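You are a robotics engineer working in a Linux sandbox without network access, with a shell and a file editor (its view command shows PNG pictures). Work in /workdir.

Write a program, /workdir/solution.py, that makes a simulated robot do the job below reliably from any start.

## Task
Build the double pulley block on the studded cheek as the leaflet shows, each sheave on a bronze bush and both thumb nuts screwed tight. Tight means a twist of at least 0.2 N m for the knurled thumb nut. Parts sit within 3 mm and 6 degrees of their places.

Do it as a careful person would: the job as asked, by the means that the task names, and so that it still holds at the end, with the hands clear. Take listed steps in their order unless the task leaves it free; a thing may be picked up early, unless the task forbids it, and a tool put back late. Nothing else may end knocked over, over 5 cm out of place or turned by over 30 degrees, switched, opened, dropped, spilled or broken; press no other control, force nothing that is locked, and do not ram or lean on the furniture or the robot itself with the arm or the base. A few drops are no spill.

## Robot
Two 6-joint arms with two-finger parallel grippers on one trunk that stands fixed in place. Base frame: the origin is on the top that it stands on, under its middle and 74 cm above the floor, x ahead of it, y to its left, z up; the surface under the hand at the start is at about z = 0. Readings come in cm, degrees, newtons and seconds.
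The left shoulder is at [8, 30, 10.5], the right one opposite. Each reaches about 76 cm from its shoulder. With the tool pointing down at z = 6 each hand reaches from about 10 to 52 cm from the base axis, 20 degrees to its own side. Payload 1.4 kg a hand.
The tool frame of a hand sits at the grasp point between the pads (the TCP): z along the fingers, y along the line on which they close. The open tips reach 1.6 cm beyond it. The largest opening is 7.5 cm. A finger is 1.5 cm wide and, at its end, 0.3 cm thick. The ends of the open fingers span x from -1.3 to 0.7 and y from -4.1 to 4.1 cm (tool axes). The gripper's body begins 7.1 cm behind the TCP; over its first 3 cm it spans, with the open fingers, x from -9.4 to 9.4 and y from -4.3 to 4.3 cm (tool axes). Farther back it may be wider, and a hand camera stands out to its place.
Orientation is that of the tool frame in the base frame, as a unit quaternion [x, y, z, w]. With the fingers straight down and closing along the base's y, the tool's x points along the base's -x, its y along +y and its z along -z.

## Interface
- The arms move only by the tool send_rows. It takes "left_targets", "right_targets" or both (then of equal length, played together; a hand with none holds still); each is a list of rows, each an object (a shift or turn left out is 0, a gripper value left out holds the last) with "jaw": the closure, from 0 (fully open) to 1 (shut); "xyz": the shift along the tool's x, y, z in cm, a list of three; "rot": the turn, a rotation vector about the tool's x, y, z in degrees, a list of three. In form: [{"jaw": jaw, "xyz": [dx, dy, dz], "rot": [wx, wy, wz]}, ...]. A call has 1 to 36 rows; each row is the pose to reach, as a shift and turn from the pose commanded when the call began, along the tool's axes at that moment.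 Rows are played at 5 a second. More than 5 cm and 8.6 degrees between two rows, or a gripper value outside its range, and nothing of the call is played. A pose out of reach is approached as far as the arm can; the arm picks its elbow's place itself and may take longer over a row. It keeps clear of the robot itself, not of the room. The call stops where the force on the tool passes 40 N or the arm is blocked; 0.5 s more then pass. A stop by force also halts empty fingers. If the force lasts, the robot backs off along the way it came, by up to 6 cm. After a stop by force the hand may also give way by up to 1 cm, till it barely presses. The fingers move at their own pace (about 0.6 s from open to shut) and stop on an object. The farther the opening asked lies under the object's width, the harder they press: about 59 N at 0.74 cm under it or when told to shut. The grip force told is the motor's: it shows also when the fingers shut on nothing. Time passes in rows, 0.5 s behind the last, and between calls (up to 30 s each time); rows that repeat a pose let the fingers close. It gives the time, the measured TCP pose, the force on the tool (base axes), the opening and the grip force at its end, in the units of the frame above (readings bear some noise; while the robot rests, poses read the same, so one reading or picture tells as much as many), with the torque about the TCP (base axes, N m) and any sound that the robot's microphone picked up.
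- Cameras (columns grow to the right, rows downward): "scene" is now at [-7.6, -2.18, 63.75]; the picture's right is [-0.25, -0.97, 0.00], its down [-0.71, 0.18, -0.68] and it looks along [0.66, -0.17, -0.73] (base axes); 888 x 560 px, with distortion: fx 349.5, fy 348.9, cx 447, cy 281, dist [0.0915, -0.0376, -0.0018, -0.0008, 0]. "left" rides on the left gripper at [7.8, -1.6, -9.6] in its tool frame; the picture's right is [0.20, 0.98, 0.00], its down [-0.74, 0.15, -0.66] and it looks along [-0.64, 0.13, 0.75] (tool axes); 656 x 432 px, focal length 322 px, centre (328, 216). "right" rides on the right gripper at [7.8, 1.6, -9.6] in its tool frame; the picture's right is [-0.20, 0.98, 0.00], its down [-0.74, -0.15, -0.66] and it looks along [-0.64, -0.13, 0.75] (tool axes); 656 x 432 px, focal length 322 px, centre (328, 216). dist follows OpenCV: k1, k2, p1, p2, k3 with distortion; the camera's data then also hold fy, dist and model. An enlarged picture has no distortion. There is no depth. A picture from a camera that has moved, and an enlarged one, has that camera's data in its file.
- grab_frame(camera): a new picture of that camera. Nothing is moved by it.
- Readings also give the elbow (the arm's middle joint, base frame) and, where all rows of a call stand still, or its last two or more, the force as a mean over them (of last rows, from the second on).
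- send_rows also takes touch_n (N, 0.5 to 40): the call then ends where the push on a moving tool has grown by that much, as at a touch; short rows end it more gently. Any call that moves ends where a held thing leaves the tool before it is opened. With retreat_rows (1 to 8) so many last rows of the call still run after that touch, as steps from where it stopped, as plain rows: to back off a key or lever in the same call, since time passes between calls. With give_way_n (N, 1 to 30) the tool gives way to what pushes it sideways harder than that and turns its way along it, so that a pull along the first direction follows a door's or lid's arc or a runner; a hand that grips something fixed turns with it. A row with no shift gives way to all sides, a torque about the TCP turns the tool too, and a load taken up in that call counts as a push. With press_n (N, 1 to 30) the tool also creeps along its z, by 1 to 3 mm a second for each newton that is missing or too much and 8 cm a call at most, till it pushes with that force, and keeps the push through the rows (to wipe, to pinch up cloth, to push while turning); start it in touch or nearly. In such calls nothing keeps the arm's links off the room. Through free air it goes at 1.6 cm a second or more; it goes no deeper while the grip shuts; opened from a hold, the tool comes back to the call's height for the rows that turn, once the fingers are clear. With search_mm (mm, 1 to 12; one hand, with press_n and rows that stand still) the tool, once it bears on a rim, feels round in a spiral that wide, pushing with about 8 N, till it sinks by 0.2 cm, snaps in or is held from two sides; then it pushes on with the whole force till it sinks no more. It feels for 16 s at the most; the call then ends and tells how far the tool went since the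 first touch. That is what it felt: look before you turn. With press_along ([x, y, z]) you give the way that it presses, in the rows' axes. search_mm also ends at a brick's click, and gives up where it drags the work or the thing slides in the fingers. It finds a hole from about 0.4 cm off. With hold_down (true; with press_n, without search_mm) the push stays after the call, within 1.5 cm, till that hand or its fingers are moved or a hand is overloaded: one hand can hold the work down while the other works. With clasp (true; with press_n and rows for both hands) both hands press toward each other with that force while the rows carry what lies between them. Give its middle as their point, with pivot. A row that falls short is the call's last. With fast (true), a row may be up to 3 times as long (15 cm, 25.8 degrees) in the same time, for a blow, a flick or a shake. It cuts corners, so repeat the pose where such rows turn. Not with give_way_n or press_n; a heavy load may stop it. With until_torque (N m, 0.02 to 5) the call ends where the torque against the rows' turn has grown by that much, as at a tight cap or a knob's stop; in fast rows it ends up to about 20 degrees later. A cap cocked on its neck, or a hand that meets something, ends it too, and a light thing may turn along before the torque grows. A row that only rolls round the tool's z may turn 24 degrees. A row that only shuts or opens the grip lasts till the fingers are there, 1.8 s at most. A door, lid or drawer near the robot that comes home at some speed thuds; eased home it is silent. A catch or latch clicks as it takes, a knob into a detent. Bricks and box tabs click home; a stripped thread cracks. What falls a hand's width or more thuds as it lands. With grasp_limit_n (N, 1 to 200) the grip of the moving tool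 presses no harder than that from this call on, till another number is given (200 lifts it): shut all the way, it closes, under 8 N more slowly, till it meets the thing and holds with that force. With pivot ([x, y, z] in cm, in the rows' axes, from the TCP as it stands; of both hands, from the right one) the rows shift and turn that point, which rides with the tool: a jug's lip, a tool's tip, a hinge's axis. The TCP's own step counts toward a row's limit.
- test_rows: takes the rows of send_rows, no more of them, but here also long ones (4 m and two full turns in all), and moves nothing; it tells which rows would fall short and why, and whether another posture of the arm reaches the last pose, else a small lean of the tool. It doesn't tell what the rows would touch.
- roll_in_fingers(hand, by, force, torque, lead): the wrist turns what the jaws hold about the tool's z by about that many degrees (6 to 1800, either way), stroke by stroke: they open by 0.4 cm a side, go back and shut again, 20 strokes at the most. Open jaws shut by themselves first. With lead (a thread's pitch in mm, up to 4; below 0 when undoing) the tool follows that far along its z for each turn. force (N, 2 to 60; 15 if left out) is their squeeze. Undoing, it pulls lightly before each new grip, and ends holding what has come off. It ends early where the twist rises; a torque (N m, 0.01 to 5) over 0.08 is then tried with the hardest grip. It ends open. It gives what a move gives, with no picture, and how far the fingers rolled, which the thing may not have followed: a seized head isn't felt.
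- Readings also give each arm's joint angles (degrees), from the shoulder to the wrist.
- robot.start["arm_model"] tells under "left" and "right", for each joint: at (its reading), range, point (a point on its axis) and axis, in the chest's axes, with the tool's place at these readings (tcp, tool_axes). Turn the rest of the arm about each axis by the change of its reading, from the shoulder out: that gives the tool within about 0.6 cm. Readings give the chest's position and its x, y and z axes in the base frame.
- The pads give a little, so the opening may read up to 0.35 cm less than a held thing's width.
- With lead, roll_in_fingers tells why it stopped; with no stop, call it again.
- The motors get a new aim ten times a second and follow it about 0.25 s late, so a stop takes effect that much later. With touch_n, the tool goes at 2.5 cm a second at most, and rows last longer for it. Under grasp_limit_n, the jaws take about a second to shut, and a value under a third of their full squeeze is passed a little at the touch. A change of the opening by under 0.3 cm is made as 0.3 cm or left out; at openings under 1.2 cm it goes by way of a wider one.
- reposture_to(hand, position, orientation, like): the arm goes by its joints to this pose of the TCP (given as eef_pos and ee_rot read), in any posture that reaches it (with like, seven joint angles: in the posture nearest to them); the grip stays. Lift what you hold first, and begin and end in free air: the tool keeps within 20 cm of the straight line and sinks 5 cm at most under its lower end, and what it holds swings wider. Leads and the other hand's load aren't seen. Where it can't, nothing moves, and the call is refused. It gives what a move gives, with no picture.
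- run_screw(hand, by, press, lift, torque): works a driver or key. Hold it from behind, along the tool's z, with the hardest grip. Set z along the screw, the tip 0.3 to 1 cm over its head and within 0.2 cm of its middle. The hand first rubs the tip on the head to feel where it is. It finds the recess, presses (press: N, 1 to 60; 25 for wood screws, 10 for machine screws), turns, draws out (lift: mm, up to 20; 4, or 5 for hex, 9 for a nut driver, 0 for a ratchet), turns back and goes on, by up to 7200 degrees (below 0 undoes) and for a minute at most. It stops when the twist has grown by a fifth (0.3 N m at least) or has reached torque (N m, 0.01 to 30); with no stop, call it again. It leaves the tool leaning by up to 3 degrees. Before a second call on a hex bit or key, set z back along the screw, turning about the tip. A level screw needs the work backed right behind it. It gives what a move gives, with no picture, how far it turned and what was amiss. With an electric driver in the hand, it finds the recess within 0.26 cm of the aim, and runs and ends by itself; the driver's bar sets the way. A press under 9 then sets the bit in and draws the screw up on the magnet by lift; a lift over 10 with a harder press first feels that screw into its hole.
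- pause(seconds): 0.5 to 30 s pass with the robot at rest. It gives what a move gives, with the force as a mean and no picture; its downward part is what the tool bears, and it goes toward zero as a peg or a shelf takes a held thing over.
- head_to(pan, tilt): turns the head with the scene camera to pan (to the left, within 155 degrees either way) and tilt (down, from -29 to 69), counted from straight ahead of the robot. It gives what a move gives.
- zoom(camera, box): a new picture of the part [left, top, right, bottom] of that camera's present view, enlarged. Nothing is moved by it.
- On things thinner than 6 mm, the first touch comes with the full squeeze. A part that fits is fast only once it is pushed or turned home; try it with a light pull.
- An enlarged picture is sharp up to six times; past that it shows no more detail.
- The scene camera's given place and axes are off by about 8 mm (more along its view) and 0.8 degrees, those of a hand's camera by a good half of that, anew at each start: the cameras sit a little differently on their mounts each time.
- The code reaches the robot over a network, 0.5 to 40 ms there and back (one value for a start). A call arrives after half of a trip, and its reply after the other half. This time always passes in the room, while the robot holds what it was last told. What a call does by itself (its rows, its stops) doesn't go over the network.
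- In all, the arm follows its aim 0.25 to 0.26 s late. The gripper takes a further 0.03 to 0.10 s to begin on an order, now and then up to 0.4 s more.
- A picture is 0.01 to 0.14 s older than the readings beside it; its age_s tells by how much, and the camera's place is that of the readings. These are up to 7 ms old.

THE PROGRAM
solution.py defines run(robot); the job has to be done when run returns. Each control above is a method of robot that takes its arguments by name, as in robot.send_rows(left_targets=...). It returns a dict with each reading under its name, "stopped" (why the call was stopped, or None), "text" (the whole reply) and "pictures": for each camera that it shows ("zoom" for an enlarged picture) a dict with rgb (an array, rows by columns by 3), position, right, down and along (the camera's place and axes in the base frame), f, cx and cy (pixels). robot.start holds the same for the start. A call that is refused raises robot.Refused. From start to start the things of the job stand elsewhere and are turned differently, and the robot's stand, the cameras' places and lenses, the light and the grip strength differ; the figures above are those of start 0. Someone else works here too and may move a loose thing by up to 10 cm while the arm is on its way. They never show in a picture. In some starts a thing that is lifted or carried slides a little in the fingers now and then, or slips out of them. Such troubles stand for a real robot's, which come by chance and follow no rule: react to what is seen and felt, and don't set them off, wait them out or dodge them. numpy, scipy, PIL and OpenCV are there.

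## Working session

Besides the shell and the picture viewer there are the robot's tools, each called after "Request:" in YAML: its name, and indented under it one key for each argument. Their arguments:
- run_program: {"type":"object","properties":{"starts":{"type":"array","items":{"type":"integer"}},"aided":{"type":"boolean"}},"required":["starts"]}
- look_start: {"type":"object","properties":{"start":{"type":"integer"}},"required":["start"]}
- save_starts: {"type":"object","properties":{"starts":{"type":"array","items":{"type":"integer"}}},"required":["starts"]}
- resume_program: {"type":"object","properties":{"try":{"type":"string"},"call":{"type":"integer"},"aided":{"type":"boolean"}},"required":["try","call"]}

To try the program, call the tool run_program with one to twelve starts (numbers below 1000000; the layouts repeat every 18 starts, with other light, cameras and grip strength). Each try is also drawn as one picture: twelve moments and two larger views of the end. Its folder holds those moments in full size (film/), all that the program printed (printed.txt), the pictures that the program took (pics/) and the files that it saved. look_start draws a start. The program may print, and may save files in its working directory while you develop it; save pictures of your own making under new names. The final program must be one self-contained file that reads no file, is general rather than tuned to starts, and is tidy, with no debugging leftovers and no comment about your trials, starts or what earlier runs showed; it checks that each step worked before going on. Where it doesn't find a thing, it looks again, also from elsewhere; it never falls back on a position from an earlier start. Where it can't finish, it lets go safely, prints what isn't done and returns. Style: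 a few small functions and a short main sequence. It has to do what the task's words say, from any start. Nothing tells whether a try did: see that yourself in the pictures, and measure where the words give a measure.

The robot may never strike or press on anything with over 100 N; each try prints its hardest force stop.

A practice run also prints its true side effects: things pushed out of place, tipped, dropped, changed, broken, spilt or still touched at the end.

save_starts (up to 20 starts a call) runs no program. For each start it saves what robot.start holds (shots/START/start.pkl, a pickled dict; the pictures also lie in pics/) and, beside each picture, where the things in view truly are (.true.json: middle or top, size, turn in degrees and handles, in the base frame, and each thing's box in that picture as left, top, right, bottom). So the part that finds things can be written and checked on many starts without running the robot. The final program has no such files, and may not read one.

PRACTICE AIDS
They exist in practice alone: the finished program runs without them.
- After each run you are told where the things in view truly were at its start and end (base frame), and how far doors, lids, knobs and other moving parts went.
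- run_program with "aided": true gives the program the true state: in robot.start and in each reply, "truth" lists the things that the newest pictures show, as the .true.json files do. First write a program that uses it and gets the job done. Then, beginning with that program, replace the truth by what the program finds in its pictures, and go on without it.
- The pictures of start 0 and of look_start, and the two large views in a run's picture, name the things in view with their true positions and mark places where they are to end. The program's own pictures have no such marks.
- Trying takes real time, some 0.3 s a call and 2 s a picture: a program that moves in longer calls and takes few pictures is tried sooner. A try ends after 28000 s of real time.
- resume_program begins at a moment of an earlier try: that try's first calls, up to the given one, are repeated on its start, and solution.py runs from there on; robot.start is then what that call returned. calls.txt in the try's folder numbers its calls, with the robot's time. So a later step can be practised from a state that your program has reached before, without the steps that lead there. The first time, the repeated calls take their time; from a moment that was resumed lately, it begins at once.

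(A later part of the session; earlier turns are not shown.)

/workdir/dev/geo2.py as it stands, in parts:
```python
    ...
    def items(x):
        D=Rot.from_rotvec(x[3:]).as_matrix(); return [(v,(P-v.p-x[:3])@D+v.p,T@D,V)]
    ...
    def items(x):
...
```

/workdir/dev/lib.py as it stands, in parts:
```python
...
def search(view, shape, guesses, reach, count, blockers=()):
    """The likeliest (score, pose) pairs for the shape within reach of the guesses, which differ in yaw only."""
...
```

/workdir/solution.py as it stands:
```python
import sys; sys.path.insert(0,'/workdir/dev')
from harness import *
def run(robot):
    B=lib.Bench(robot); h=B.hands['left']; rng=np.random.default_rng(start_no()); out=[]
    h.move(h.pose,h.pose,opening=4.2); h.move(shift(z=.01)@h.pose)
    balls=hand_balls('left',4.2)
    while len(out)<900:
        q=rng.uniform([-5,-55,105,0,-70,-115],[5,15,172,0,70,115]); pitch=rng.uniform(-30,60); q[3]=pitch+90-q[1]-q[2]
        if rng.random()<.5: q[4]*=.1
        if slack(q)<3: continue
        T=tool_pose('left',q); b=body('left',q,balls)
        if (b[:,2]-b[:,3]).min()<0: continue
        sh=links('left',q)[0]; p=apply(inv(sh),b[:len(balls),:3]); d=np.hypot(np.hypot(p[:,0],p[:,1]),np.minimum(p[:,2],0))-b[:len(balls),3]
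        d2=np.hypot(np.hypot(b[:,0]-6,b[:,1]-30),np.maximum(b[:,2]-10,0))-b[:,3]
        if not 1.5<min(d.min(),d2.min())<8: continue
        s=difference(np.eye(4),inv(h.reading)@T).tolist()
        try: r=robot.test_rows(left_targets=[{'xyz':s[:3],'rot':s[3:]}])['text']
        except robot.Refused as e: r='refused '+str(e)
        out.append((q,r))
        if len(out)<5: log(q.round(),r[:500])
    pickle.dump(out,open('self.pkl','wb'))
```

```bash
cd /workdir; cat dev/src/60_survey.py
```

```text
# ---------------------------------------------------------------- the bench

class Bench:
    """The robot's hands and what is known of the things before it."""

    def __init__(self, robot):
        self.robot, self.things = robot, [Thing("pole", np.eye(4))]
        self.hands = {side: Hand(robot, side) for side in BASES}
        self.scene_error, self.refuted, self.pending, self.setbacks = np.eye(4), [], None, 0

    def all(self, *kinds):
        return [thing for thing in self.things if thing.kind in kinds]

    @property
    def block(self):
        return self.all("cheek")[0]

    @property
    def holder(self):
        return next((hand for hand in self.hands.values() if hand.load), None)

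    def solids(self, *but):
        return [solid for thing in self.things if thing not in but for solid in thing.solids]

    def correct(self, seen, drift):
        """Shifts all that only the scene camera has seen by the drift that a hand saw for one thing."""
        self.scene_error = shift(*drift) @ self.scene_error
        for thing in self.things:
            if thing is not seen and thing.kind not in ("pole", "cheek"):
                thing.pose = shift(*drift) @ thing.pose


def drive(bench, hand, goal, opening=None):
    """Takes the hand to the goal by a free way."""
    arms = [Balls(body(other.side, other.joints, other.balls())) for other in bench.hands.values() if other is not hand]
    way = route(hand.side, hand.joints, joints_for(hand.side, goal), hand.balls(opening), bench.solids(hand.load) + arms)
    stopped = hand.move(*way, opening=opening)["stopped"]
    if stopped or norm(difference(hand.pose, goal)[:3]) > 3:
        raise Trouble(f"the {hand.side} arm did not get there ({stopped})")
    hand.settle(goal, 0.4)


def park(bench, *but):
    for hand in bench.hands.values():
        parked = tool_pose(hand.side, PARKED[hand.side] + [0, 0, 0, 0, 0, 90 if hand.load else 0])
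        if hand not in but and norm(difference(hand.pose, parked)[:3]) > 3:
            drive(bench, hand, parked)


def travel(bench, hand, goal, opening=None):
    """Takes the hand to the goal, with the other arm out of the way."""
    park(bench, hand)
    drive(bench, hand, goal, opening)


# ---------------------------------------------------------------- measuring with the hand cameras

VIEWPOINTS = [(0, 0, 1, -5), (0, 0, 1, 5), (60, 0, 2, 0), (0, 20, 3, 0), (-60, 0, 2, 0)]


def spread_for(thing, shifted, tilted):
    return [shifted] * 3 + [tilted, tilted, tilted if thing.kind in OBLONG or tilt_of(thing.pose) > 8 else 0]


def in_the_way(bench, thing):
    """The solids that may hide the thing."""
    hands = bench.hands.values()
    return [solid for hand in hands for solid in hand.solids] + bench.solids(thing, *(hand.load for hand in hands))


def locate(view, thing, reach, blockers):
    """The thing's pose in the view, within reach of where it was, and the quality of that fit."""
    turns = [nudged(thing.pose, [0, 0, 0, 0, 0, yaw]) for yaw in (range(-12, 13, 4) if thing.kind in OBLONG else [0])]
    guesses = [thing.pose] + [pose for _, pose in (search(view, thing.shape, turns, reach, 3, blockers) if reach else [])]
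    return max((fit(view, thing.shape, guess, spread_for(thing, 0.2, 2), blockers) for guess in guesses), key=LAST)


def sight(bench, hand, thing, reach=0.0):
    """Measures the thing's pose with the hand's camera, and gives its drift."""
    view = hand.look(thing.middle, 2.4 * thing.shape[0].high[0] + 2 * reach + 2)
    pose, quality = locate(view, thing, reach, in_the_way(bench, thing))
    if quality < 0.5:
        thing.lost = True
        bench.refuted.append(copy.copy(thing))
        raise Trouble(f"the {thing.kind} is not where it was")
    if tilt_of(thing.pose) < 8:
        pose = hand.learn(id(thing), pose, levelled(thing.pose)[2, 3])
    drift, thing.pose = pose[:2, 3] - thing.pose[:2, 3], pose
    return drift


def glance(bench, hand):
    """Corrects the block's place by what the camera sees of it past the load."""
    block = bench.block
    view = hand.look(block.middle, 17)
    pose, quality = fit(view, block.shape, block.pose, [0.15, 0.15, 0, 0, 0, 0], in_the_way(bench, block))
    if quality > 0.45:
        block.pose = pose


def check_hold(hand):
    """Measures how the load sits in the fingers."""
    load = Thing(hand.load.kind, hand.pose @ hand.held)
    view = hand.look(load.middle, 2.4 * load.shape[0].high[0] + 3)
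    fits = [fit(view, load.shape, hand.pose @ hand.held, spread_for(load, 0.2 * wide, 3 * wide), hand.solids[:2], rounds)
            for wide, rounds in ((1, 2), (3, 4))]
    pose, quality = fits[fits[1][1] > fits[0][1] + 0.05]
    if quality < 0.45:
        raise Trouble(f"the {load.kind} has shifted in the fingers")
    hand.held = inv(hand.pose) @ pose


def check_seat(bench, hand, part):
    """Measures the block and how high the part lies on it, which has to be about as high as its seat."""
    block, play = bench.block, 0.3 if part.kind == "nut" else 0.15
    sight(bench, hand, block, 1.5)
    seated = Thing(part.kind, block.pose @ part.pose)
    view = hand.look(seated.middle, 2.4 * seated.shape[0].high[0] + 3)
    others = moved(SHAPES["cheek"] + [solid for other in block.parts if other is not part for solid in other.solids], block.pose)
    pose, quality = fit(view, seated.shape, seated.pose, [0.08, 0.08, play, 1, 1, 0], in_the_way(bench, block) + others)
    height = (inv(block.pose) @ pose)[2, 3]
    if quality < 0.4 or abs(height - part.pose[2, 3]) > 2.3 * play:
        raise Trouble(f"the {part.kind} is not on its seat")
    return height


def visit(bench, hand, thing, number):
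    """Takes the hand to one of the postures from which it sees the thing; it leans out if the thing is far."""
    roll, lean, ahead, aside = VIEWPOINTS[number % len(VIEWPOINTS)]
    x, y, _ = thing.middle
    swing = np.degrees(np.arctan2(y - BASES[hand.side][1], x - BASES[hand.side][0]))
    poses = [shift(x, y, 5) @ turn("z", swing) @ turn("y", -lean - more) @ turn("z", roll) @ DOWN @ shift(ahead, aside, -6.5)
             for more in range(0, 41, 8)]
    costs = rate(hand.side, [[pose] for pose in poses], hand.balls(FULL_OPENING), bench.solids(hand.load)) + range(len(poses))
    if costs.min() == np.inf:
        raise Trouble(f"the {hand.side} hand cannot get a view of the {thing.kind}")
    travel(bench, hand, poses[costs.argmin()], None if hand.load else FULL_OPENING)


def calibrate(bench):
    """Looks at the cheek from several postures, which shows the errors of each arm's joint readings."""
    for hand in bench.hands.values():
        hand.visit, misses = hand.visit + 1, 0
        for number in range(len(VIEWPOINTS)):
            try:
                visit(bench, hand, bench.block, number)
                sight(bench, hand, bench.block, 2.0)
            except Trouble:
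                misses += 1
                if misses > 2:
                    raise


# ---------------------------------------------------------------- finding the things

COUNTS = {"cheek": 1, "hook plate": 1, "top cheek": 1, "stand": 1, "sheave": 2, "nut": 2, "washer": 2, "bush": 2, "spacer": 4}
LOOKOUTS = [("right", 25), ("left", -25), ("right", -25), ("left", 25), ("right", -80), ("left", 80)]


def slid(pose, eye, height):
    """The pose slid along the line of sight to that height."""
    ray = pose[:3, 3] - eye
    return shift(*ray * (height - pose[2, 3]) / ray[2]) @ pose


def find_leaflet(view):
    """The leaflet stands where a pale face of its size, turned to the robot, stands out most."""
    pale = cv2.morphologyEx(view.lab[..., 0] - norm(view.lab[..., 1:], axis=2), cv2.MORPH_CLOSE, np.ones((15, 15)))
    pale, guesses = cv2.GaussianBlur(pale, (0, 0), 2), []
    border = np.array([(a, 0, b) for end in (-1, 1) for step in np.linspace(-1, 1, 9) for a, b in ((end, step), (step, end))])
    rings = [apply(LEAFLET_FACE.pose, border * [21 + by, 0, 14.85 + by] + [0, 0, 14.85]) for by in (-1.5, 1.5)]
    places = np.array(list(itertools.product(np.arange(20, 90, 1.2), np.arange(-60, 60, 1.2), [0])))
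    for yaw in range(-180, 1, 3):
        inside, outside = (view.sample(view.pixels(places[:, None] + apply(turn("z", yaw), ring)), pale) for ring in rings)
        scores = np.tanh((inside - outside) / 25).mean(1)
        guesses.append((scores.max(), shift(*places[scores.argmax()]) @ turn("z", yaw)))
    score, guess = max(guesses, key=FIRST)
    if score < 0.35:
        raise Trouble("the leaflet is not in view")
    pose, _ = fit(view, [LEAFLET_FACE], guess, [0.8, 0.8, 0.8, 0.5, 0.5, 2], rounds=3)
    return Thing("leaflet", levelled(shift(z=-0.9) @ slid(pose, view.eye, 0.9)))


def scene_look(bench, box):
    picture = bench.robot.zoom(camera="scene", box=box)["pictures"]["zoom"]
    return View(picture, bench.scene_error @ camera_pose(picture))


def bench_views(bench, hand=None):
    """Enlarged pictures (middle, half width, view) of the squares of the bench that a camera shows."""
    lens = hand.lens if hand else bench.robot.grab_frame(camera="scene")["pictures"]["scene"]
    whole = View(lens, hand.pose @ hand.mount if hand else camera_pose(lens))
    if not bench.all("leaflet"):
        bench.things.append(find_leaflet(scene_look(bench, [0, 0, *whole.size.tolist()])))
    squares = [np.array([x, y, 0.0]) for x in range(-10, 71, 20) for y in range(-60, 61, 20)]
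    squares = [middle for middle in squares if whole.shows(middle) and norm(middle[:2] - whole.eye[:2]) < 1.6 * whole.eye[2]
               and min(norm(middle - base) for base in BASES.values()) < 72
               and apply(inv(bench.all("leaflet")[0].pose), middle)[1] < 12]
    return [(middle, 10, hand.look(middle, 30) if hand else scene_look(bench, whole.box_round(middle, 30))) for middle in squares]


def stand_view(bench, number):
    """A close look at the washers' stand, with the camera's pose taken from the stand."""
    stand = bench.all("stand")[0]
    hand = min(bench.hands.values(), key=lambda hand: norm(stand.middle - BASES[hand.side]))
    visit(bench, hand, stand, number)
    view = hand.look(stand.middle, 18)
    view.pose = stand.pose @ inv(locate(view, stand, 3.5, hand.solids)[0]) @ view.pose
    return stand.pose[:3, 3], 5, view


def outlooks(bench, missing):
    """Sets of pictures of the bench, each from elsewhere or with an arm elsewhere."""
    yield bench_views(bench)
    for number in (2, 4, 3):
        with contextlib.suppress(Trouble):
            if "washer" in missing() and bench.all("stand"):
                yield [stand_view(bench, number)]
    for close, (side, swing) in itertools.product((False, True), LOOKOUTS):
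        with contextlib.suppress(Trouble):
            travel(bench, bench.hands[side], tool_pose(side, [swing, *LOOKING]))
            yield bench_views(bench, bench.hands[side] if close else None)


def candidates(views, shape, turns, blockers):
    """The best (merit, pose, view) for the shape, which lies in one of the given turns."""
    guesses, height = [], shape[0].high[2] if tilt_of(turns[0]) < 8 else 1.8
    for middle, half, view in views:
        count = int(half * height / (0.15 * view.eye[2])) + 1
        for x, y in itertools.product((np.arange(count) * 2 + 1 - count) * half / count, repeat=2):
            place = middle + [x, y, 0]
            poses = [shift(*place) @ pose for pose in turns if abs(pose[:3, 2] @ (place - view.eye)) > 0.3 * norm(place - view.eye)]
            guesses += [(score, pose, view) for score, pose in (search(view, shape, poses, half / count + 0.2, 3) if poses else [])]
    guesses = ((score, pose, view) for score, pose, view in sorted(guesses, key=FIRST, reverse=True)
               if not hidden(pose[None, :3, 3] + [0, 0, 1], view.eye, blockers))
    for score, guess, view in itertools.islice(guesses, 20 if shape[0].high[0] < 2 else 8):
        pose, quality = fit(view, shape, guess, [0.2, 0.2, 0.3, 1, 1, 3 if len(turns) > 1 else 0], rounds=1)
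        yield score + quality, pose, view


def hook_mismatch(view, pose):
    """How far the colour where the hook would be differs from that of the plate."""
    body = view.sample(view.pixels(apply(pose, circle(1.5, 0.8) + [2.3, 0, 0]))[None])[0]
    hook = view.sample(view.pixels(apply(pose, HOOK_LINE))[None])[0]
    return np.percentile(norm((hook - np.median(body, axis=0)) * [0.5, 1, 1], axis=1), 70)


def metal_mismatch(view, kind, pose):
    """From 0 to 1, how far a part is from the colour of its metal: yellow for bronze and brass, grey for steel."""
    ring = apply(pose, circle(0.8 * SHAPES[kind][0].high[0], height_of(kind) / 2))
    yellow = np.median(view.sample(view.pixels(ring)[None])[0, :, 2])
    excess = {"bush": 22 - yellow, "nut": 22 - yellow, "spacer": yellow - 12, "washer": yellow - 12}
    return np.clip(excess.get(kind, 0) / 15, 0, 1)


def finds_of(bench, views, kind, toppled):
    """Likely (merit, kind, pose, eye) for things of the kind, upright or toppled. A top cheek may be the hook plate."""
    known = bench.block if kind == "cheek" and bench.all(kind) else Thing(kind, np.eye(4))
    height = {"top cheek": 1.8, "washer": 1.5}.get(kind, 0)
    turns = [shift(z=height) @ turn("z", yaw_of(known.pose) + yaw) for yaw in (range(-90, 90, 9) if kind in OBLONG else [0])]
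    if toppled:
        turns = [shift(z=1.4) @ turn("z", yaw) @ turn("y", 44 if kind == "washer" else 90) @ shift(z=-height_of(kind) / 2)
                 for yaw in range(0, 360 if kind == "washer" else 180, 15)]
    for merit, pose, view in candidates(views, known.shape, turns, bench.all("leaflet")[0].solids):
        merit -= 0.1 * toppled + 0.4 * metal_mismatch(view, kind, pose)
        if merit > (0.68 if kind == "stand" else 0.95):
            yield merit, kind, pose, view.eye
            for end in (pose, pose @ turn("z", 180)) if kind == "top cheek" else ():
                if hook_mismatch(view, end) < 12:
                    yield merit - hook_mismatch(view, end) / 10, "hook plate", end, view.eye


def laid_down(kind, pose, eye, things):
    """The thing, slid along the line of sight until it rests on what is beneath it."""
    dip = SHAPES[kind][0].high[0] * np.sin(np.radians(tilt_of(pose))) * (tilt_of(pose) > 8)
    racks = [thing.solids[0] for thing in things if thing.kind == "rack"]
    props = [(2.2, post) for thing in things if thing.kind == "stand" and not dip for post in thing.solids[1:]]
    props += [(0.8, thing.solids[0]) for thing in things if thing.kind in ("stand", "rack")]
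    if kind in PLATES[1:]:
        props = [(1.8, rack) for rack in racks or [Box([-200, -200, 0], [200, 200, 1])]]
    for level, prop in props:
        resting = slid(pose, eye, level + dip)
        if (abs(apply(inv(prop.pose), resting[:3, 3]) - (prop.high + prop.low) / 2) < (prop.high - prop.low) / 2)[:2].all():
            return Thing(kind, levelled(resting))
    return Thing(kind, levelled(slid(pose, eye, dip)))


def sort_out(bench, finds, things, wanted):
    """Adds to the things the best finds that neither overlap nor hide each other, as many of each kind as wanted."""
    def rank(find):
        merit, kind, pose, _ = find
        doubts = sum(old.kind == kind and apart(old.pose, pose) < 2.5 and abs(tilt_of(old.pose) - tilt_of(pose)) < 20
                     for old in bench.refuted)
        return (OBLONG + (kind,)).index(kind), 0.15 * doubts - merit

    for _, kind, pose, eye in sorted(finds, key=rank):
        thing = laid_down(kind, pose, eye, things)
        rim = apply(thing.pose, circle(0.8 * SHAPES[kind][0].high[1], SHAPES[kind][0].high[2]))
        screens = [solid for other in things for solid in other.solids if solid.high[2] < 50]
        propped = kind != "washer" or tilt_of(thing.pose) < 8 or thing.pose[2, 3] > 1.2
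        if (propped and sum(other.kind == kind for other in things) < wanted[kind] and hidden(rim, eye, screens).mean() < 0.6
                and all(norm(other.middle - thing.middle) > (3 if other.kind == kind else 1.3)
                        for other in things if other.kind not in ("rack", "stand"))):
            things = things + [thing]
            if kind == "cheek" and bench.all(kind):
                thing.parts = bench.block.parts
            if kind == "hook plate" and all(other.kind != "rack" for other in things):
                things.append(Thing("rack", shift(z=-1.8) @ thing.pose))
    return things


def survey(bench):
    """Finds the block and the loose parts, and looks again from elsewhere for any that are missing."""
    loads = [hand.load for hand in bench.hands.values() if hand.load]
    taken = loads + [part for block in bench.all("cheek") for part in block.parts]
    wanted = {kind: count - sum(thing.kind == kind for thing in taken) for kind, count in COUNTS.items()}
    earlier = [(0, thing.kind, thing.pose, thing.middle + [0, 0, 40]) for thing in bench.things
               if thing.kind in wanted and thing not in loads and (thing.kind == "cheek" or not thing.lost)]
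    finds, fixtures = [], bench.all("rack", "stand")
    found = fixtures

    def missing():
        return [kind for kind, count in wanted.items() if sum(thing.kind == kind for thing in found) < count]

    for views in outlooks(bench, missing):
        hands = [solid for hand in bench.hands.values() if hand.load for solid in hand.solids[2:]]
        for toppled in (False, True):
            for kind in sorted({kind.replace("hook plate", "top cheek") for kind in missing()} - set(OBLONG if toppled else ())):
                finds += [find for find in finds_of(bench, views, kind, toppled)
                          if not hidden(apply(find[2], circle(0.6, height_of(kind))), find[3], hands).any()]
            found = sort_out(bench, finds + earlier, bench.all("pole", "leaflet") + fixtures, wanted)
        bench.things = found + loads
        if not missing():
            break
    if not bench.all("cheek"):
        raise Trouble("the cheek is nowhere to be seen")
```

```bash
cd /workdir; cat dev/src/70_job.py; cat dev/sol_dev.py; cat dev/build.py; ls dev
```

```text
# ---------------------------------------------------------------- handling the parts

def choose_grasp(bench, thing, seat):
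    """The hand and the grasp that serve both for picking the thing up and for putting it on its seat."""
    solids = bench.solids(thing)
    options = pick_options(Thing(thing.kind, levelled(thing.pose)), solids)
    luck = np.random.default_rng(bench.setbacks).uniform(0, bench.setbacks, len(options))
    for index in np.argsort(luck + [cost for cost, _, _ in options])[:60]:
        _, side, local = options[index]
        if seat_option(side, thing.kind, inv(local), seat, solids) is not None:
            return bench.hands[side], local
    raise Trouble(f"there is no way to grip the {thing.kind}")


def pick(bench, thing, seat):
    """Picks the thing up in a way that suits the seat, and gives the hand that holds it."""
    for _ in range(3):
        hand, local = choose_grasp(bench, thing, seat)
        travel(bench, hand, hover_for(thing, thing.pose @ local), approach_opening(thing.kind))
        drift = sight(bench, hand, thing, 2.5)
        bench.correct(thing, drift)
        if norm(drift) < 0.7:
            break
    hand.settle(hover_for(thing, thing.pose @ local), 0.15)
    sight(bench, hand, thing)
    grasp = thing.pose @ local
    hand.move(shift(z=0.3) @ grasp, pace=1.0)
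    hand.settle(grasp, 0.08)
    if thing.kind == "washer" and thing.pose[2, 3] < 1.2 and tilt_of(thing.pose) < 20:
        hand.move(shift(z=-0.45) @ grasp, touching=True)
    held = inv(hand.pose) @ thing.pose
    hand.set_opening(0)
    hand.load, hand.held = thing, shift(y=-(held @ shift(z=height_of(thing.kind) / 2))[1, 3]) @ held
    hand.move(shift(z=1.4) @ grasp, pace=0.7)
    hand.settle(hover_for(thing, grasp), 0.3)
    return hand


def let_go(hand):
    """Opens the fingers a little and lifts them straight up, clear of the studs."""
    if hand.load:
        thing, hand.load = hand.load, None
        thing.pose = hand.pose @ hand.held
        hand.set_opening(gripped_width(thing.kind) + 0.8)
    hand.lift(STUD_TOP + 1.4)


def set_down(bench, hand, spot):
    """Puts the load down on the bench."""
    down, bench.pending = spot @ inv(hand.held), None
    travel(bench, hand, shift(z=3) @ down)
    hand.settle(shift(z=0.5) @ down, 0.2)
    hand.move(shift(z=-0.4) @ down, pace=0.4, touching=True)
    let_go(hand)


def move_cheek(bench):
    """Brings the cheek to a free place that both arms reach."""
    block = bench.block
    spot = work_spot(block, bench.solids(block))
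    if spot is not block.pose:
        hand = bench.holder or pick(bench, block, spot)
        check_hold(hand)
        set_down(bench, hand, spot @ turn("z", seat_option(hand.side, "cheek", hand.held, spot, bench.solids(block)) or 0))
        sight(bench, hand, block, 1.0)


def thread_on(bench, hand, seat):
    """Lowers the load over the tip of its stud, axle or bush, and on to its seat."""
    kind, block = hand.load.kind, bench.block
    entry = {"bush": AXLE_TOP, "sheave": seat[2, 3] + height_of("bush")}.get(kind, STUD_TOP) - seat[2, 3]

    def aim(height):
        return block.pose @ shift(z=height) @ seat @ inv(hand.held)

    hand.settle(viewing_pose(hand.side, kind, aim(STUD_TOP + 0.5 - seat[2, 3])), 0.2)
    for _ in range(4):
        hand.settle(viewing_pose(hand.side, kind, aim(entry + 0.4)), 0.15)
        check_hold(hand)
        sight(bench, hand, block, 0.5)
        hand.move(aim(entry + 0.5), pace=1.0)
        for _ in range(5):
            hand.settle(aim(entry + 0.35), 0.06)
            glance(bench, hand)
            if norm(difference(hand.pose, aim(entry + 0.35))[:2]) < 0.1:
                break
        low = aim(entry - 0.9)
        for radius in (0, 0.15, 0.25):
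            hand.move(*[shift(x, y) @ low for x, y, _ in circle(radius, 0)[::2] if radius], low, pace=0.4, touching=True)
            if difference(aim(entry), hand.pose)[2] < -0.5:
                rest = aim(resting_height(hand.held))
                for _ in range(3):
                    if difference(rest, hand.pose)[2] > 0.15 and kind != "nut":
                        hand.aim = hand.reading
                        hand.move(rest, pace=0.8)
                return
        hand.settle(aim(entry + 0.7), 0.2)
    raise Trouble(f"the {kind} does not go on")


def put_on(bench, hand, seat):
    """Carries the load to the block and leaves it on its seat."""
    thing, block = hand.load, bench.block
    check_hold(hand)
    yaw = seat_option(hand.side, thing.kind, hand.held, block.pose @ seat, bench.solids(thing))
    if yaw is None:
        raise Trouble(f"there is no way to put the {thing.kind} on")
    seat = seat @ turn("z", yaw)
    over = block.pose @ shift(z=STUD_TOP + 0.5 - seat[2, 3]) @ seat @ inv(hand.held)
    travel(bench, hand, viewing_pose(hand.side, thing.kind, over))
    sight(bench, hand, block, 2.5)
    bench.pending = Thing(thing.kind, seat)
    thread_on(bench, hand, seat)
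    let_go(hand)
    bench.things.remove(thing)


def confirm(bench, hand):
    """Counts the pending part as part of the block, if the hand's camera sees it on its seat."""
    part = bench.pending
    bench.block.parts.append(part)
    try:
        height = check_seat(bench, hand, part)
    except Trouble:
        bench.block.parts.remove(part)
        raise
    bench.pending = None
    if part.kind == "nut":
        part.pose[2, 3] = height


def add_part(bench, kind, seat):
    """Fetches a part and puts it on its seat, unless an earlier attempt has left it there."""
    block, hand = bench.block, bench.holder
    if bench.pending and not hand:
        looker = list(bench.hands.values())[bench.setbacks % 2]
        try:
            visit(bench, looker, block, bench.setbacks)
            return confirm(bench, looker)
        except Trouble:
            if sum(thing.kind == kind for thing in bench.things + block.parts) < COUNTS[kind]:
                raise
    if not bench.all(kind):
        raise Trouble(f"no {kind} is to be seen")
    hand = hand or pick(bench, min(bench.all(kind), key=lambda thing: apart(thing.pose, block.pose)), block.pose @ seat)
    put_on(bench, hand, seat)
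    confirm(bench, hand)


# ---------------------------------------------------------------- screwing the nuts tight

def steady(bench, hand, fork):
    """Sets the fingers astride a nut, in a pose given in the block's frame, so that the block cannot turn."""
    block = bench.block
    travel(bench, hand, shift(z=3) @ block.pose @ fork, NUT_OPENING)
    sight(bench, hand, block, 2.0)
    hand.settle(shift(z=2.5) @ block.pose @ fork, 0.15)
    hand.move(block.pose @ fork, pace=1.0)
    hand.settle(block.pose @ fork, 0.15)
    hand.set_opening(FORK_OPENING)


def stroke(hand, nut, rolls):
    """Grips the nut, turns it through the rolls and lets go. Gives the angle, and whether the twist ended it."""
    grips = [nut_grip(hand.side, nut, roll) for roll in np.linspace(rolls[0], rolls[-1], (rolls[0] - rolls[-1]) // 7)]
    hand.settle(grips[0], 0.15)
    hand.set_opening(0)
    if abs(hand.opening - gripped_width("nut")) > 0.6:
        raise Trouble("the nut is not in the fingers")
    before = hand.joints[5]
    stopped = hand.move(*grips[1:], touching=True, until_torque=TWIST)["stopped"]
    angle, twisted = abs(hand.joints[5] - before), "torque" in (stopped or "") and hand.opening > 2
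    hand.set_opening(NUT_OPENING)
    hand.move(*grips[int(angle / 7.5) // 2 * 2::-2], fast=True)
    return angle, twisted


def tighten(bench, index):
    """Screws a nut down and tight with one hand while the other steadies the block."""
    block = bench.block
    nut, other = block.parts[-2:][index], block.parts[-2:][1 - index]
    side, rolls, fork = screwing_plan(block.pose @ shift(nut.pose[0, 3], 0, NUT_SEAT), block.pose @ other.pose, bench.solids())
    hand, helper = bench.hands[side], bench.hands[OTHER[side]]
    steady(bench, helper, inv(block.pose) @ fork)
    drive(bench, hand, shift(z=2.5) @ nut_grip(side, block.pose @ nut.pose, rolls[0]), NUT_OPENING)
    turned, stops = 0, 0
    while stops < 2:
        if turned > 3600:
            raise Trouble("the nut does not come tight")
        sight(bench, hand, block, 1.5)
        angle, stopped = stroke(hand, block.pose @ nut.pose, rolls)
        nut.pose[2, 3] = max(nut.pose[2, 3] - PITCH * angle / 360, NUT_SEAT)
        turned, stops = turned + max(angle, 30), (stops + 1) * stopped
    hand.lift(STUD_TOP + 1.4)
    nut.pose[2, 3] = check_seat(bench, hand, nut)
    if nut.pose[2, 3] > NUT_SEAT + 0.2:
        raise Trouble("the nut has stuck above its seat")
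    nut.pose[2, 3] = NUT_SEAT
    clear_hands(bench, put_back=False)


# ---------------------------------------------------------------- the job

STACK = [("bush", 0, 0.8), ("sheave", 0, 0.8), ("spacer", 1, 0.8), ("spacer", -1, 0.8), ("hook plate", 0, 2.6),
         ("bush", 0, 3.4), ("sheave", 0, 3.4), ("spacer", 1, 3.4), ("spacer", -1, 3.4), ("top cheek", 0, 5.2),
         ("washer", 1, 6.0), ("washer", -1, 6.0), ("nut", 1, 7.0), ("nut", -1, 7.0)]
STEPS = [("finding the parts", survey), ("placing the cheek", move_cheek), ("measuring the cheek", calibrate)]
STEPS += [(f"putting on a {kind}", functools.partial(add_part, kind=kind, seat=shift(stud * STUD_X, 0, height)))
          for kind, stud, height in STACK]
STEPS += [("tightening a nut", functools.partial(tighten, index=index)) for index in (0, 1)]


def make_room(bench):
    """Draws the arms in and swings them aside, and turns the head to the bench."""
    for hand in bench.hands.values():
        corners = [hand.joints, PARKED[hand.side] * [0, 1, 1, 1, 1, 1], PARKED[hand.side]]
        hand.move(*[tool_pose(hand.side, joints) for a, b in zip(corners, corners[1:]) for joints in np.linspace(a, b, 6)[1:]])
    bench.robot.head_to(pan=bench.robot.start["head pan, tilt"][0], tilt=54)


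def clear_hands(bench, put_back):
    """Lifts the hands off the work and parks them. A load is kept, or put back where it was."""
    for hand in sorted(bench.hands.values(), key=lambda hand: hand.pose[2, 2]):
        if not hand.load and hand.opening < NUT_OPENING - 0.3:
            hand.set_opening(hand.opening + 1.2)
        hand.lift(STUD_TOP + 1.4)
        if hand.load and put_back:
            set_down(bench, hand, hand.load.pose)
        park(bench, bench.hands[OTHER[hand.side]])


def attempt(bench, step):
    """Tries the step until it works; after each setback it looks over the bench anew."""
    for bench.setbacks in range(6):
        try:
            if bench.setbacks:
                clear_hands(bench, put_back=bench.setbacks % 2 == 0)
                survey(bench)
            step(bench)
            return True
        except (Trouble, bench.robot.Refused) as trouble:
            print("Setback:", trouble)
    return False


def run(robot):
    bench = Bench(robot)
    make_room(bench)
    left = list(itertools.dropwhile(lambda step: attempt(bench, step[1]), STEPS))
    with contextlib.suppress(Trouble, robot.Refused):
        clear_hands(bench, put_back=True)
    print("Not done: " + ", ".join(name for name, _ in left) if left else "The block is built and both nuts are tight.")
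import sys; sys.path.insert(0,'/workdir/dev')
from harness import *
def run(robot): full(robot)
import glob,sys
parts=sorted(glob.glob('/workdir/dev/src/*.py'))
text='\n\n\n'.join(open(f).read().strip('\n') for f in parts)+'\n'
open('/workdir/dev/lib.py','w').write(text)
if 'final' in sys.argv: open('/workdir/solution.py','w').write(text)
print(len(text.splitlines()),'lines')
__pycache__
base.py
build.py
dbg.py
ed.py
err1.py
err2.py
exp.py
fing.py
geo1.py
geo2.py
geo3.py
geo4.py
harness.py
kin.py
kin0.py
lay.py
lg.sh
lib.py
mont.py
ov.py
sm.sh
sol_dev.py
src
t1.py
t10.py
t11.py
t12.py
t13.py
t14.py
t15.py
t16.py
t17.py
t18.py
t19.py
t2.py
t20.py
t21.py
t22.py
t23.py
t3.py
t4.py
t5.py
t6.py
t7.py
t8.py
t9.py
tl.py
vis0.py
```

```bash
cd /workdir; cat dev/harness.py dev/ed.py dev/sm.sh dev/lg.sh; cat dev/t9.py dev/t15.py dev/t22.py dev/t17.py
```

```text
"""dev harness: logs to log.txt, saves overlays, checkpoints"""
import os; os.environ['OMP_NUM_THREADS']='1'; os.environ['OPENBLAS_NUM_THREADS']='1'
import sys; sys.path.insert(0,'/workdir/dev')
import lib, dbg, re, traceback, inspect
from dbg import *
cv2.setNumThreads(1)
class S: n=0; t=0.; t0=time.time(); truth={}; k=0; last=None; q=0; r=None
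RUN='runs' in os.getcwd()
LOG=open('log.txt','w',buffering=1) if RUN else sys.stdout
def log(*a): print('[%d %.0f]'%(S.n,S.t),*a,file=LOG)
class Rob:
    def __init__(s,r): s.r=r; s.start=r.start; s.Refused=r.Refused
    def __getattr__(s,name):
        f=getattr(s.r,name)
        def call(**k):
            r=f(**k); S.n+=1; S.t=r.get('time',S.t); S.last=r
            if name=='send_rows': S.r=r
            if r.get('stopped'): log('STOPPED',name,r['stopped'][:150])
            for l in r['text'].split('\n'):
                if re.search('sound|heard|click|thud|crack',l): log('SOUND',l[:150])
                if re.search('short|reach|blocked',l) and name=='send_rows': log('SHORT',l[:330])
            return r
        return call
def caller(n=2): return sys._getframe(n).f_code.co_name
def truth_near(kind,P):
    tr=[t for t in (S.last or {}).get('truth',[]) if NAMES.get(t['name'])==kind]
    return min((true_pose(t) for t in tr),key=lambda T:apart(T,P),default=None)
def rel(hand,thing):
    if not hand.load or thing.kind!='cheek' or hand.load is thing: return ''
    L=hand.pose@hand.held; tb=truth_near('cheek',thing.pose); 
    tr=[true_pose(t) for t in (S.last or {}).get('truth',[]) if NAMES.get(t['name'])==hand.load.kind]
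    if tb is None or not tr: return ''
    tl=max(tr,key=lambda T:T[2,3])
    if (tb[:3,0]@thing.pose[:3,0])<0: tb=tb@turn('z',180)
    B=shift(*thing.pose[:3,3])@turn('z',yaw_of(thing.pose))
    e=(inv(tb)@tl)[:3,3]-(inv(B)@L)[:3,3]
    e=hand.pose[:3,:3].T@B[:3,:3]@e
    dy=((yaw_of(inv(tb)@tl)-yaw_of(inv(B)@L))+90)%180-90
    return 'REL %s %s %.2f %.2f %.2f%s'%(hand.side[0],hand.load.kind.replace(' ','_'),*e,' yaw %.1f'%dy if hand.load.kind in PLATES else '')
def patch():
    fit0=lib.fit
    def fit(view,shape,pose,spread,blockers=(),*a,**k):
        F,q=fit0(view,shape,pose,spread,blockers,*a,**k); best=getattr(view,'best',-1)
        if q>best and RUN and len(blockers):
            view.best=q; S.q=q
            try:
                im=overlay(view,moved(shape,F),blockers,crop=False,text='%d q%.2f'%(S.n,q)); cv2.imwrite('d%04d.jpg'%S.n,im,[1,80])
            except Exception as e: pass
        return F,q
    lib.fit=fit
    sight0=lib.sight
    def sight(bench,hand,thing,*a,**k):
        P=thing.pose; S.q=0
        try: return sight0(bench,hand,thing,*a,**k)
        finally:
            tr=truth_near(thing.kind,thing.pose)
            log(' see',hand.side[0],thing.kind,'q%.2f'%S.q,difference(P,thing.pose),'z%.2f tilt%.1f'%(thing.pose[2,3],tilt_of(thing.pose)),'' if tr is None else 'true%s'%(tr[:2,3]-thing.pose[:2,3]),rel(hand,thing))
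    lib.sight=sight
    gl0=lib.glance
    def glance(bench,hand):
        P=bench.block.pose; S.q=0; gl0(bench,hand); L=inv(bench.block.pose)@hand.pose@hand.held
        log(' glance q%.2f'%S.q,difference(P,bench.block.pose)[:2],'off',L[:3,3],rel(hand,bench.block))
    lib.glance=glance
    hold0=lib.check_hold
    def check_hold(hand,*a,**k):
        P=hand.held; S.q=0
        try: return hold0(hand,*a,**k)
        finally: log(' hold',hand.load.kind,'q%.2f'%S.q,difference(P,hand.held),'op',hand.opening)
    lib.check_hold=check_hold
    seat0=lib.check_seat
    def check_seat(bench,hand,part):
        h=-1
        try: h=seat0(bench,hand,part); return h
        finally: log(' seat',part.kind,'q%.2f'%S.q,'dz %.2f'%(h-part.pose[2,3]))
    lib.check_seat=check_seat
    f0=lib.Hand.move
    def move(self,*poses,**k):
        try: return f0(self,*poses,**k)
        finally:
            r=S.r; log('   mv',self.side[0],len(poses),self.pose[:3,3],'miss',difference(poses[-1],self.pose),'F',r[self.side+'_ft_force'],'Mz',r[self.side+'_moment'][2],'op',self.opening,caller(2) if caller(2) not in('set_opening',) else caller(3))
    lib.Hand.move=move
    g0=lib.choose_grasp
    def choose_grasp(bench,thing,seat):
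        h,G=g0(bench,thing,seat); log(' grasp',thing.kind,h.side,thing.pose[:3,3],'tilt%.0f lean%.0f'%(tilt_of(thing.pose),180-tilt_of(G))); return h,G
    lib.choose_grasp=choose_grasp
    p0=lib.screwing_plan
    def screwing_plan(*a):
        side,rolls,F=p0(*a); log(' plan',side,rolls[0],rolls[-1],'lean%.0f'%(180-tilt_of(F)),joints_for(OTHER[side],F).round()); return side,rolls,F
    lib.screwing_plan=screwing_plan
    st0=lib.stroke
    def stroke(*a):
        o=st0(*a); log(' stroke %.0f'%o[0],o[1:], 'z%.2f'%a[1][2,3]); return o
    lib.stroke=stroke
    so0=lib.sort_out
    def sort_out(bench,finds,th,wanted):
        T=so0(bench,finds,th,wanted)
        def merit(t): return max([f[0] for f in finds if f[1]==t.kind and apart(f[2],t.pose)<2],default=0)
        txt=(' '.join('%s(%.0f,%.0f,%.1f%s)%.0f'%(t.kind[:2],*t.pose[:3,3],' T%.0f'%tilt_of(t.pose) if tilt_of(t.pose)>8 else '',100*merit(t)) for t in T[1:]))
        if txt!=getattr(S,'sort',''): log(' SORT',txt)
        S.sort=txt; return T
    lib.sort_out=sort_out
    a0=lib.attempt
    def attempt(bench,step):
        i=[s[1] for s in lib.STEPS].index(step); checkpoint(bench,str(i)); log('STEP',i,lib.STEPS[i][0]); return a0(bench,step)
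    lib.attempt=attempt
    def pr(*a):
        if a[0]=='Setback:':
            tb=traceback.extract_tb(a[1].__traceback__); log('SETBACK',a[1],'<',' '.join(f.name for f in tb if 'lib' in f.filename))
        else: log('PRINT',*a)
        print('[%d]'%S.n,*a)
    lib.print=pr
def checkpoint(bench,tag):
    r=bench.robot; bench.robot=None
    for h in bench.hands.values(): h.robot=None
    pickle.dump((bench,S.n),open('cp_%s.pkl'%tag,'wb')); bench.robot=r
    for h in bench.hands.values(): h.robot=r
    log('CHECKPOINT',tag,'real %.0f cpu %.0f'%(time.time()-S.t0,time.process_time()),*[h.offsets.round(1) for h in bench.hands.values()])
def restore(f,robot):
    bench,S.n=pickle.load(open(f,'rb')); bench.robot=robot
    for h in bench.hands.values(): h.robot=robot
    return bench
def go_on(B,first,last=99):
    try:
        for name,step in lib.STEPS[first:last]:
            if not lib.attempt(B,step): break
        checkpoint(B,'end'); lib.clear_hands(B,True)
    except Exception: log(traceback.format_exc()); print('failed',traceback.format_exc()[-300:])
def full(robot):
    patch()
    try: lib.run(Rob(robot))
    except Exception: log(traceback.format_exc()); print('failed',traceback.format_exc()[-300:])
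def start_no(): return int(re.search(r'start(\d+)',os.getcwd()).group(1))
def sub(p,a,b,n=1):
    p='/workdir/dev/src/'+{'0':'00_head','1':'10_poses','2':'20_shapes','3':'30_vision','4':'40_hand','5':'50_plan','6':'60_survey','7':'70_job'}[str(p)]+'.py'
    s=open(p).read(); assert s.count(a)==n,(p,a,s.count(a)); open(p,'w').write(s.replace(a,b))
#!/bin/bash
# summary of runs: sm.sh 025
for d in /workdir/runs/$1*; do echo "== $(basename $d) $(grep CHECKPOINT $d/log.txt | tail -1 | cut -c1-48) | $(tail -1 $d/log.txt | cut -c1-90)"; grep -E "SETBACK|SOUND|Traceback|Error|STOPPED" $d/log.txt | grep -v "torque grew" | sed 's/attempt //; s/SETBACK //' | cut -c1-${W:-130} | head -${N:-12}; done
#!/bin/bash
# lg.sh run from to [all]
awk -v a=$2 -v b=$3 '{n=substr($1,2)+0; if(n>=a&&n<=b)print}' /workdir/runs/$1*/log.txt | { if [ -z "$4" ]; then grep -v " mv "; else cat; fi; } | sed 's/  */ /g; s/\[ /[/g' | cut -c1-${W:-170}
from dbg import *
def stack(P,hook=0):
    B=Thing('cheek',P)
    for k,x,z in STEPS: B.parts.append(Thing(k,shift(x*STUD_X,0,z)@turn('z',hook*(k=='hook plate'))))
    return B
if __name__=='__main__':
  for x,y in ((18,3),(24,-8),(29,2)):
    for yaw in range(0,180,20):
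        B=stack(shift(x,y)@turn('z',yaw)); out=[]; t0=time.time()
        for sg in (1,-1):
            try:
                side,rolls,P=screwing_plan(B.pose@shift(sg*STUD_X,0,6.25),B.pose@shift(-sg*STUD_X,0,7 if sg>0 else 6.25),B.solids+SHAPES['pole'])
                hs=OTHER[side]
                out.append('%s %3d lean%.0f ask%.1f slack%3.0f'%(side[0],rolls[0]-rolls[-1],180-tilt_of(P),abs(P[:3,1]@B.pose[:3,0]),slack(joints_for(hs,P))))
            except Trouble: out.append('FAIL')
        print(x,y,yaw,out,'%.0fs'%(time.time()-t0),flush=True)
from t9 import *
for s in range(18):
    things=fake_things(s); B=[t for t in things if t.kind=='cheek'][0]; spot=work_spot(B,[so for t in things if t is not B for so in t.solids])
    fixed=[so for t in things if t.kind in('pole','leaflet','rack','stand') for so in t.solids]; out=[]
    for hook in (0,180):
        K=stack(spot,hook)
        for sg in (1,-1):
            try:
                side,rolls,P=screwing_plan(spot@shift(sg*STUD_X,0,6.25),spot@shift(-sg*STUD_X,0,7 if sg>0 else 6.25),K.solids+fixed)
                out.append('%s%3d/%.0f/%.1f'%(side[0],rolls[0]-rolls[-1],180-tilt_of(P),abs(P[:3,1]@spot[:3,0])))
            except Trouble: out.append('FAIL')
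    print(s,B.pose[:2,3],round(yaw_of(B.pose))%180,'' if spot is B.pose else 'MOVE %s %d'%(spot[:2,3],yaw_of(spot)),*out,flush=True)
from harness import *
o=pickle.load(open('/workdir/runs/027_start17/self.pkl','rb')); balls=hand_balls('left',4.2); rows=[]
for q,r in o:
    if 'joint' in r: continue
    if 'another posture' in r: continue
    b=body('left',q,balls); sh=links('left',q)[0]; p=apply(inv(sh),b[:len(balls),:3]); R=b[:len(balls),3]
    up=np.hypot(np.hypot(p[:,0],p[:,1]),np.minimum(p[:,2],0))-R
    foot=np.hypot(np.hypot(b[:,0]-6,b[:,1]-30),np.maximum(b[:,2]-10,0))-b[:,3]
    rows.append(('body' in r,up.min(),foot.min(),up.argmin(),q,p[up.argmin()]))
bad=np.array([r[0] for r in rows]); U=np.array([r[1] for r in rows]); F=np.array([r[2] for r in rows]); M=np.minimum(U,F)
for lo in np.arange(1.5,8,.5):
    k=(M>=lo)&(M<lo+.5); print(lo,k.sum(),bad[k].sum(),'| up-limited',(k&(U<F)).sum(),bad[k&(U<F)].sum())
for r in rows:
    if r[0] and min(r[1:3])>5: print(np.round(r[1:3],1),r[3],r[4].round(),r[5].round(1))
print(len(balls))
q=PARKED['left']
for q in ([60,-35,130,-15,0,0],[60,-35,130,-15,0,-15],[60,-30,122,-15,0,0],[60,-30,122,-15,0,-15],[60,-30,122,-12,0,90]):
    b=body('left',q,balls); sh=links('left',q)[0]; p=apply(inv(sh),b[:len(balls),:3]); R=b[:len(balls),3]
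    print(q,(np.hypot(np.hypot(p[:,0],p[:,1]),np.minimum(p[:,2],0))-R).min().round(1),tool_pose('left',q)[:3,3])
# offline survey on saved pictures
from harness import *
import glob
patch(); log=lambda *a:0; import harness; harness.log=log; HM=[]; h0=lib.hook_mismatch
def hm(v,p):
    x=h0(v,p)
    if not HM or HM[-1]!=x: HM.append(x)
    return x
lib.hook_mismatch=hm
class FH:
    load=None; solids=[]
for f in sorted(glob.glob('runs/02[01]*'+(sys.argv[1:]+[''])[0]+'/survey.pkl')):
    s=int(re.search(r'start(\d+)',f).group(1)); d=pickle.load(open(f,'rb')); T=fake_things(s); t0=time.time()
    B=Bench.__new__(Bench); B.things=[Thing('pole',np.eye(4))]; B.hands={'left':FH()}; B.refuted=[]; B.scene_error=np.eye(4)
    B.things.append(find_leaflet(View(d['whole'],camera_pose(d['whole']))))
    lib.bench_views=lambda *a:[(c*[1,1,0],10,View(p,camera_pose(p))) for c,p in d['tiles']]
    lib.outlooks=lambda b,m:[lib.bench_views()]; lib.survey(B); out=[]
    for t in T:
        n=min(B.all(t.kind),key=lambda o:apart(o.pose,t.pose),default=None)
        if n is None or apart(n.pose,t.pose)>3.5: out.append(t.kind+':MISS'); continue
        e=difference(t.pose,n.pose); out.append('%s%.1f,%.1f'%(t.kind[:2],*e[:2])+(' z%.1f'%e[2] if abs(e[2])>.2 else '')+(' r%s'%e[3:].round() if norm(e[3:5])>5 or t.kind in('hook plate','leaflet') else ''))
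    print(s,' | '.join(out),'%.0fs'%(time.time()-t0),flush=True)
    print('   hook',np.round(HM,1)); HM.clear()
```

View /workdir/start0/pics/000_scene.png

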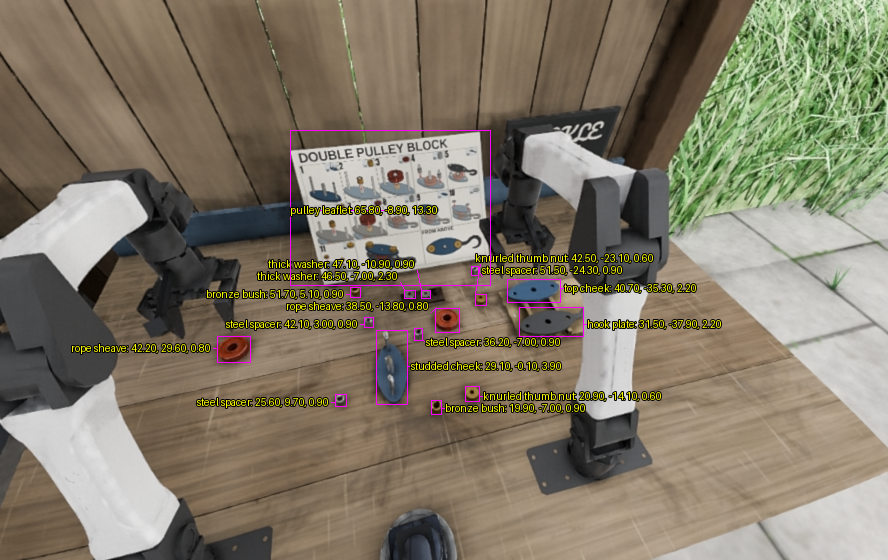

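```bash
cd /workdir; for d in runs/025_* runs/022*; do echo == $d; grep CHECKPOINT $d/log.txt | sed -n '4p;$p' | cut -c1-150; python3 - $d <<'E'
import re,sys,numpy as np
R={'l':[],'r':[]}
for l in open(sys.argv[1]+'/log.txt'):
    m=re.search(r'see (\w) cheek q(\S+) .*true\[(.*?)\]',l)
    if m and float(m[2])>.5: R[m[1]].append([float(x) for x in m[3].split()])
for k,v in R.items():
    v=np.array(v); print(k,len(v),np.median(v,0).round(2),v.std(0).round(2), v[:6].mean(0).round(2))
E
done
```

```text
== runs/025_start0
[51 98] CHECKPOINT 3 real 171 cpu 46 [-0.   0.   0.9  1.1  0.6 -3.4] [-0.  -0.2  0.4 -0.3 -0.2  1.5]
[644 829] CHECKPOINT 17 real 980 cpu 203 [-0.1 -0.3  1.2  1.   0.4 -4. ] [-1.2  0.  -0.1  0.1 -0.1  1.5]
l 19 [ 0.59 -0.32] [0.17 0.29] [ 0.44 -0.2 ]
r 54 [-0.56  0.43] [0.28 0.41] [-0.32  0.03]
== runs/025_start1
[51 101] CHECKPOINT 3 real 157 cpu 41 [-0.  -0.   0.5  0.7  0.5 -2.9] [-0.   0.4  1.2  3.2 -1.   3.4]
[537 711] CHECKPOINT 16 real 756 cpu 155 [ 0.   0.1  0.3  0.6  0.5 -2.8] [ 0.  -0.1  1.8  3.1 -0.9  3.5]
l 11 [ 0.02 -0.29] [0.15 0.08] [ 0.13 -0.26]
r 38 [1.42 0.29] [0.15 0.13] [1.35 0.16]
== runs/025_start14
[249 375] CHECKPOINT 3 real 589 cpu 203 [0.  0.  1.  0.9 3.6 0.4] [-0.1 -0.5  0.8 -2.  -2.1  3.8]
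[323 454] CHECKPOINT 5 real 665 cpu 216 [0.  0.  1.  0.9 3.6 0.4] [-0.2 -0.5  0.7 -2.  -2.2  4.3]
l 5 [ 0.02 -0.74] [0.24 0.22] [ 0.16 -0.65]
r 16 [-1.    0.52] [0.35 0.2 ] [-0.65  0.44]
== runs/025_start17
[74 144] CHECKPOINT 3 real 198 cpu 50 [-0.  -0.7 -1.3 -1.9  0.7 -1. ] [ 0.  -0.7 -0.2 -1.3 -2.2  0.3]
[883 1291] CHECKPOINT 18 real 1617 cpu 387 [ 0.1 -0.1 -1.6 -2.1  0.7 -1.7] [ 0.2 -0.6 -0.3 -0.9 -2.8 -0.5]
l 52 [-1.81 -0.1 ] [0.16 0.21] [-1.56 -0.36]
r 52 [-1.15  0.46] [0.19 0.27] [-1.13  0.23]
== runs/025_start7
[70 142] CHECKPOINT 3 real 207 cpu 54 [-0.  -0.2 -0.9  1.   2.4  0.3] [-0.  -0.3 -0.3  3.  -0.3 -1.6]
[633 981] CHECKPOINT 18 real 1141 cpu 229 [-0.  -1.1  0.8 -0.   2.9  1.1] [-0.   0.5 -1.2  3.1 -0.3 -1.3]
l 30 [-0.56 -0.76] [0.11 0.2 ] [-0.54 -0.59]
r 40 [0.79 0.02] [0.15 0.28] [ 0.85 -0.21]
== runs/025_start9
[67 137] CHECKPOINT 3 real 184 cpu 46 [ 0.   0.3  0.9  1.6 -1.3 -1.4] [ 0.  -0.5  0.8  0.6 -0.9 -1.4]
[487 650] CHECKPOINT 16 real 708 cpu 155 [-0.   0.6  0.6  1.7 -1.3 -1.4] [-0.  -0.4  0.8  0.7 -0.9 -1.9]
l 7 [0.76 0.15] [0.18 0.19] [0.66 0.22]
r 45 [ 0.22 -0.04] [0.13 0.13] [ 0.33 -0.16]
== runs/022_start12
[68 124] CHECKPOINT 3 real 122 cpu 47 [-0.   0.1  0.9  1.6 -0.1 -3.2] [ 0.  -0.4  1.1  2.5 -3.7 -5.1]
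[1587 2150] CHECKPOINT 18 real 2684 cpu 646 [-0.1  0.6  0.3  1.7 -0.2 -3.2] [ 0.   0.3  0.1  3.2 -3.5 -5. ]
l 30 [ 0.84 -0.11] [0.09 0.13] [ 0.92 -0.05]
r 67 [0.82 0.2 ] [0.11 0.16] [ 0.73 -0.03]
```

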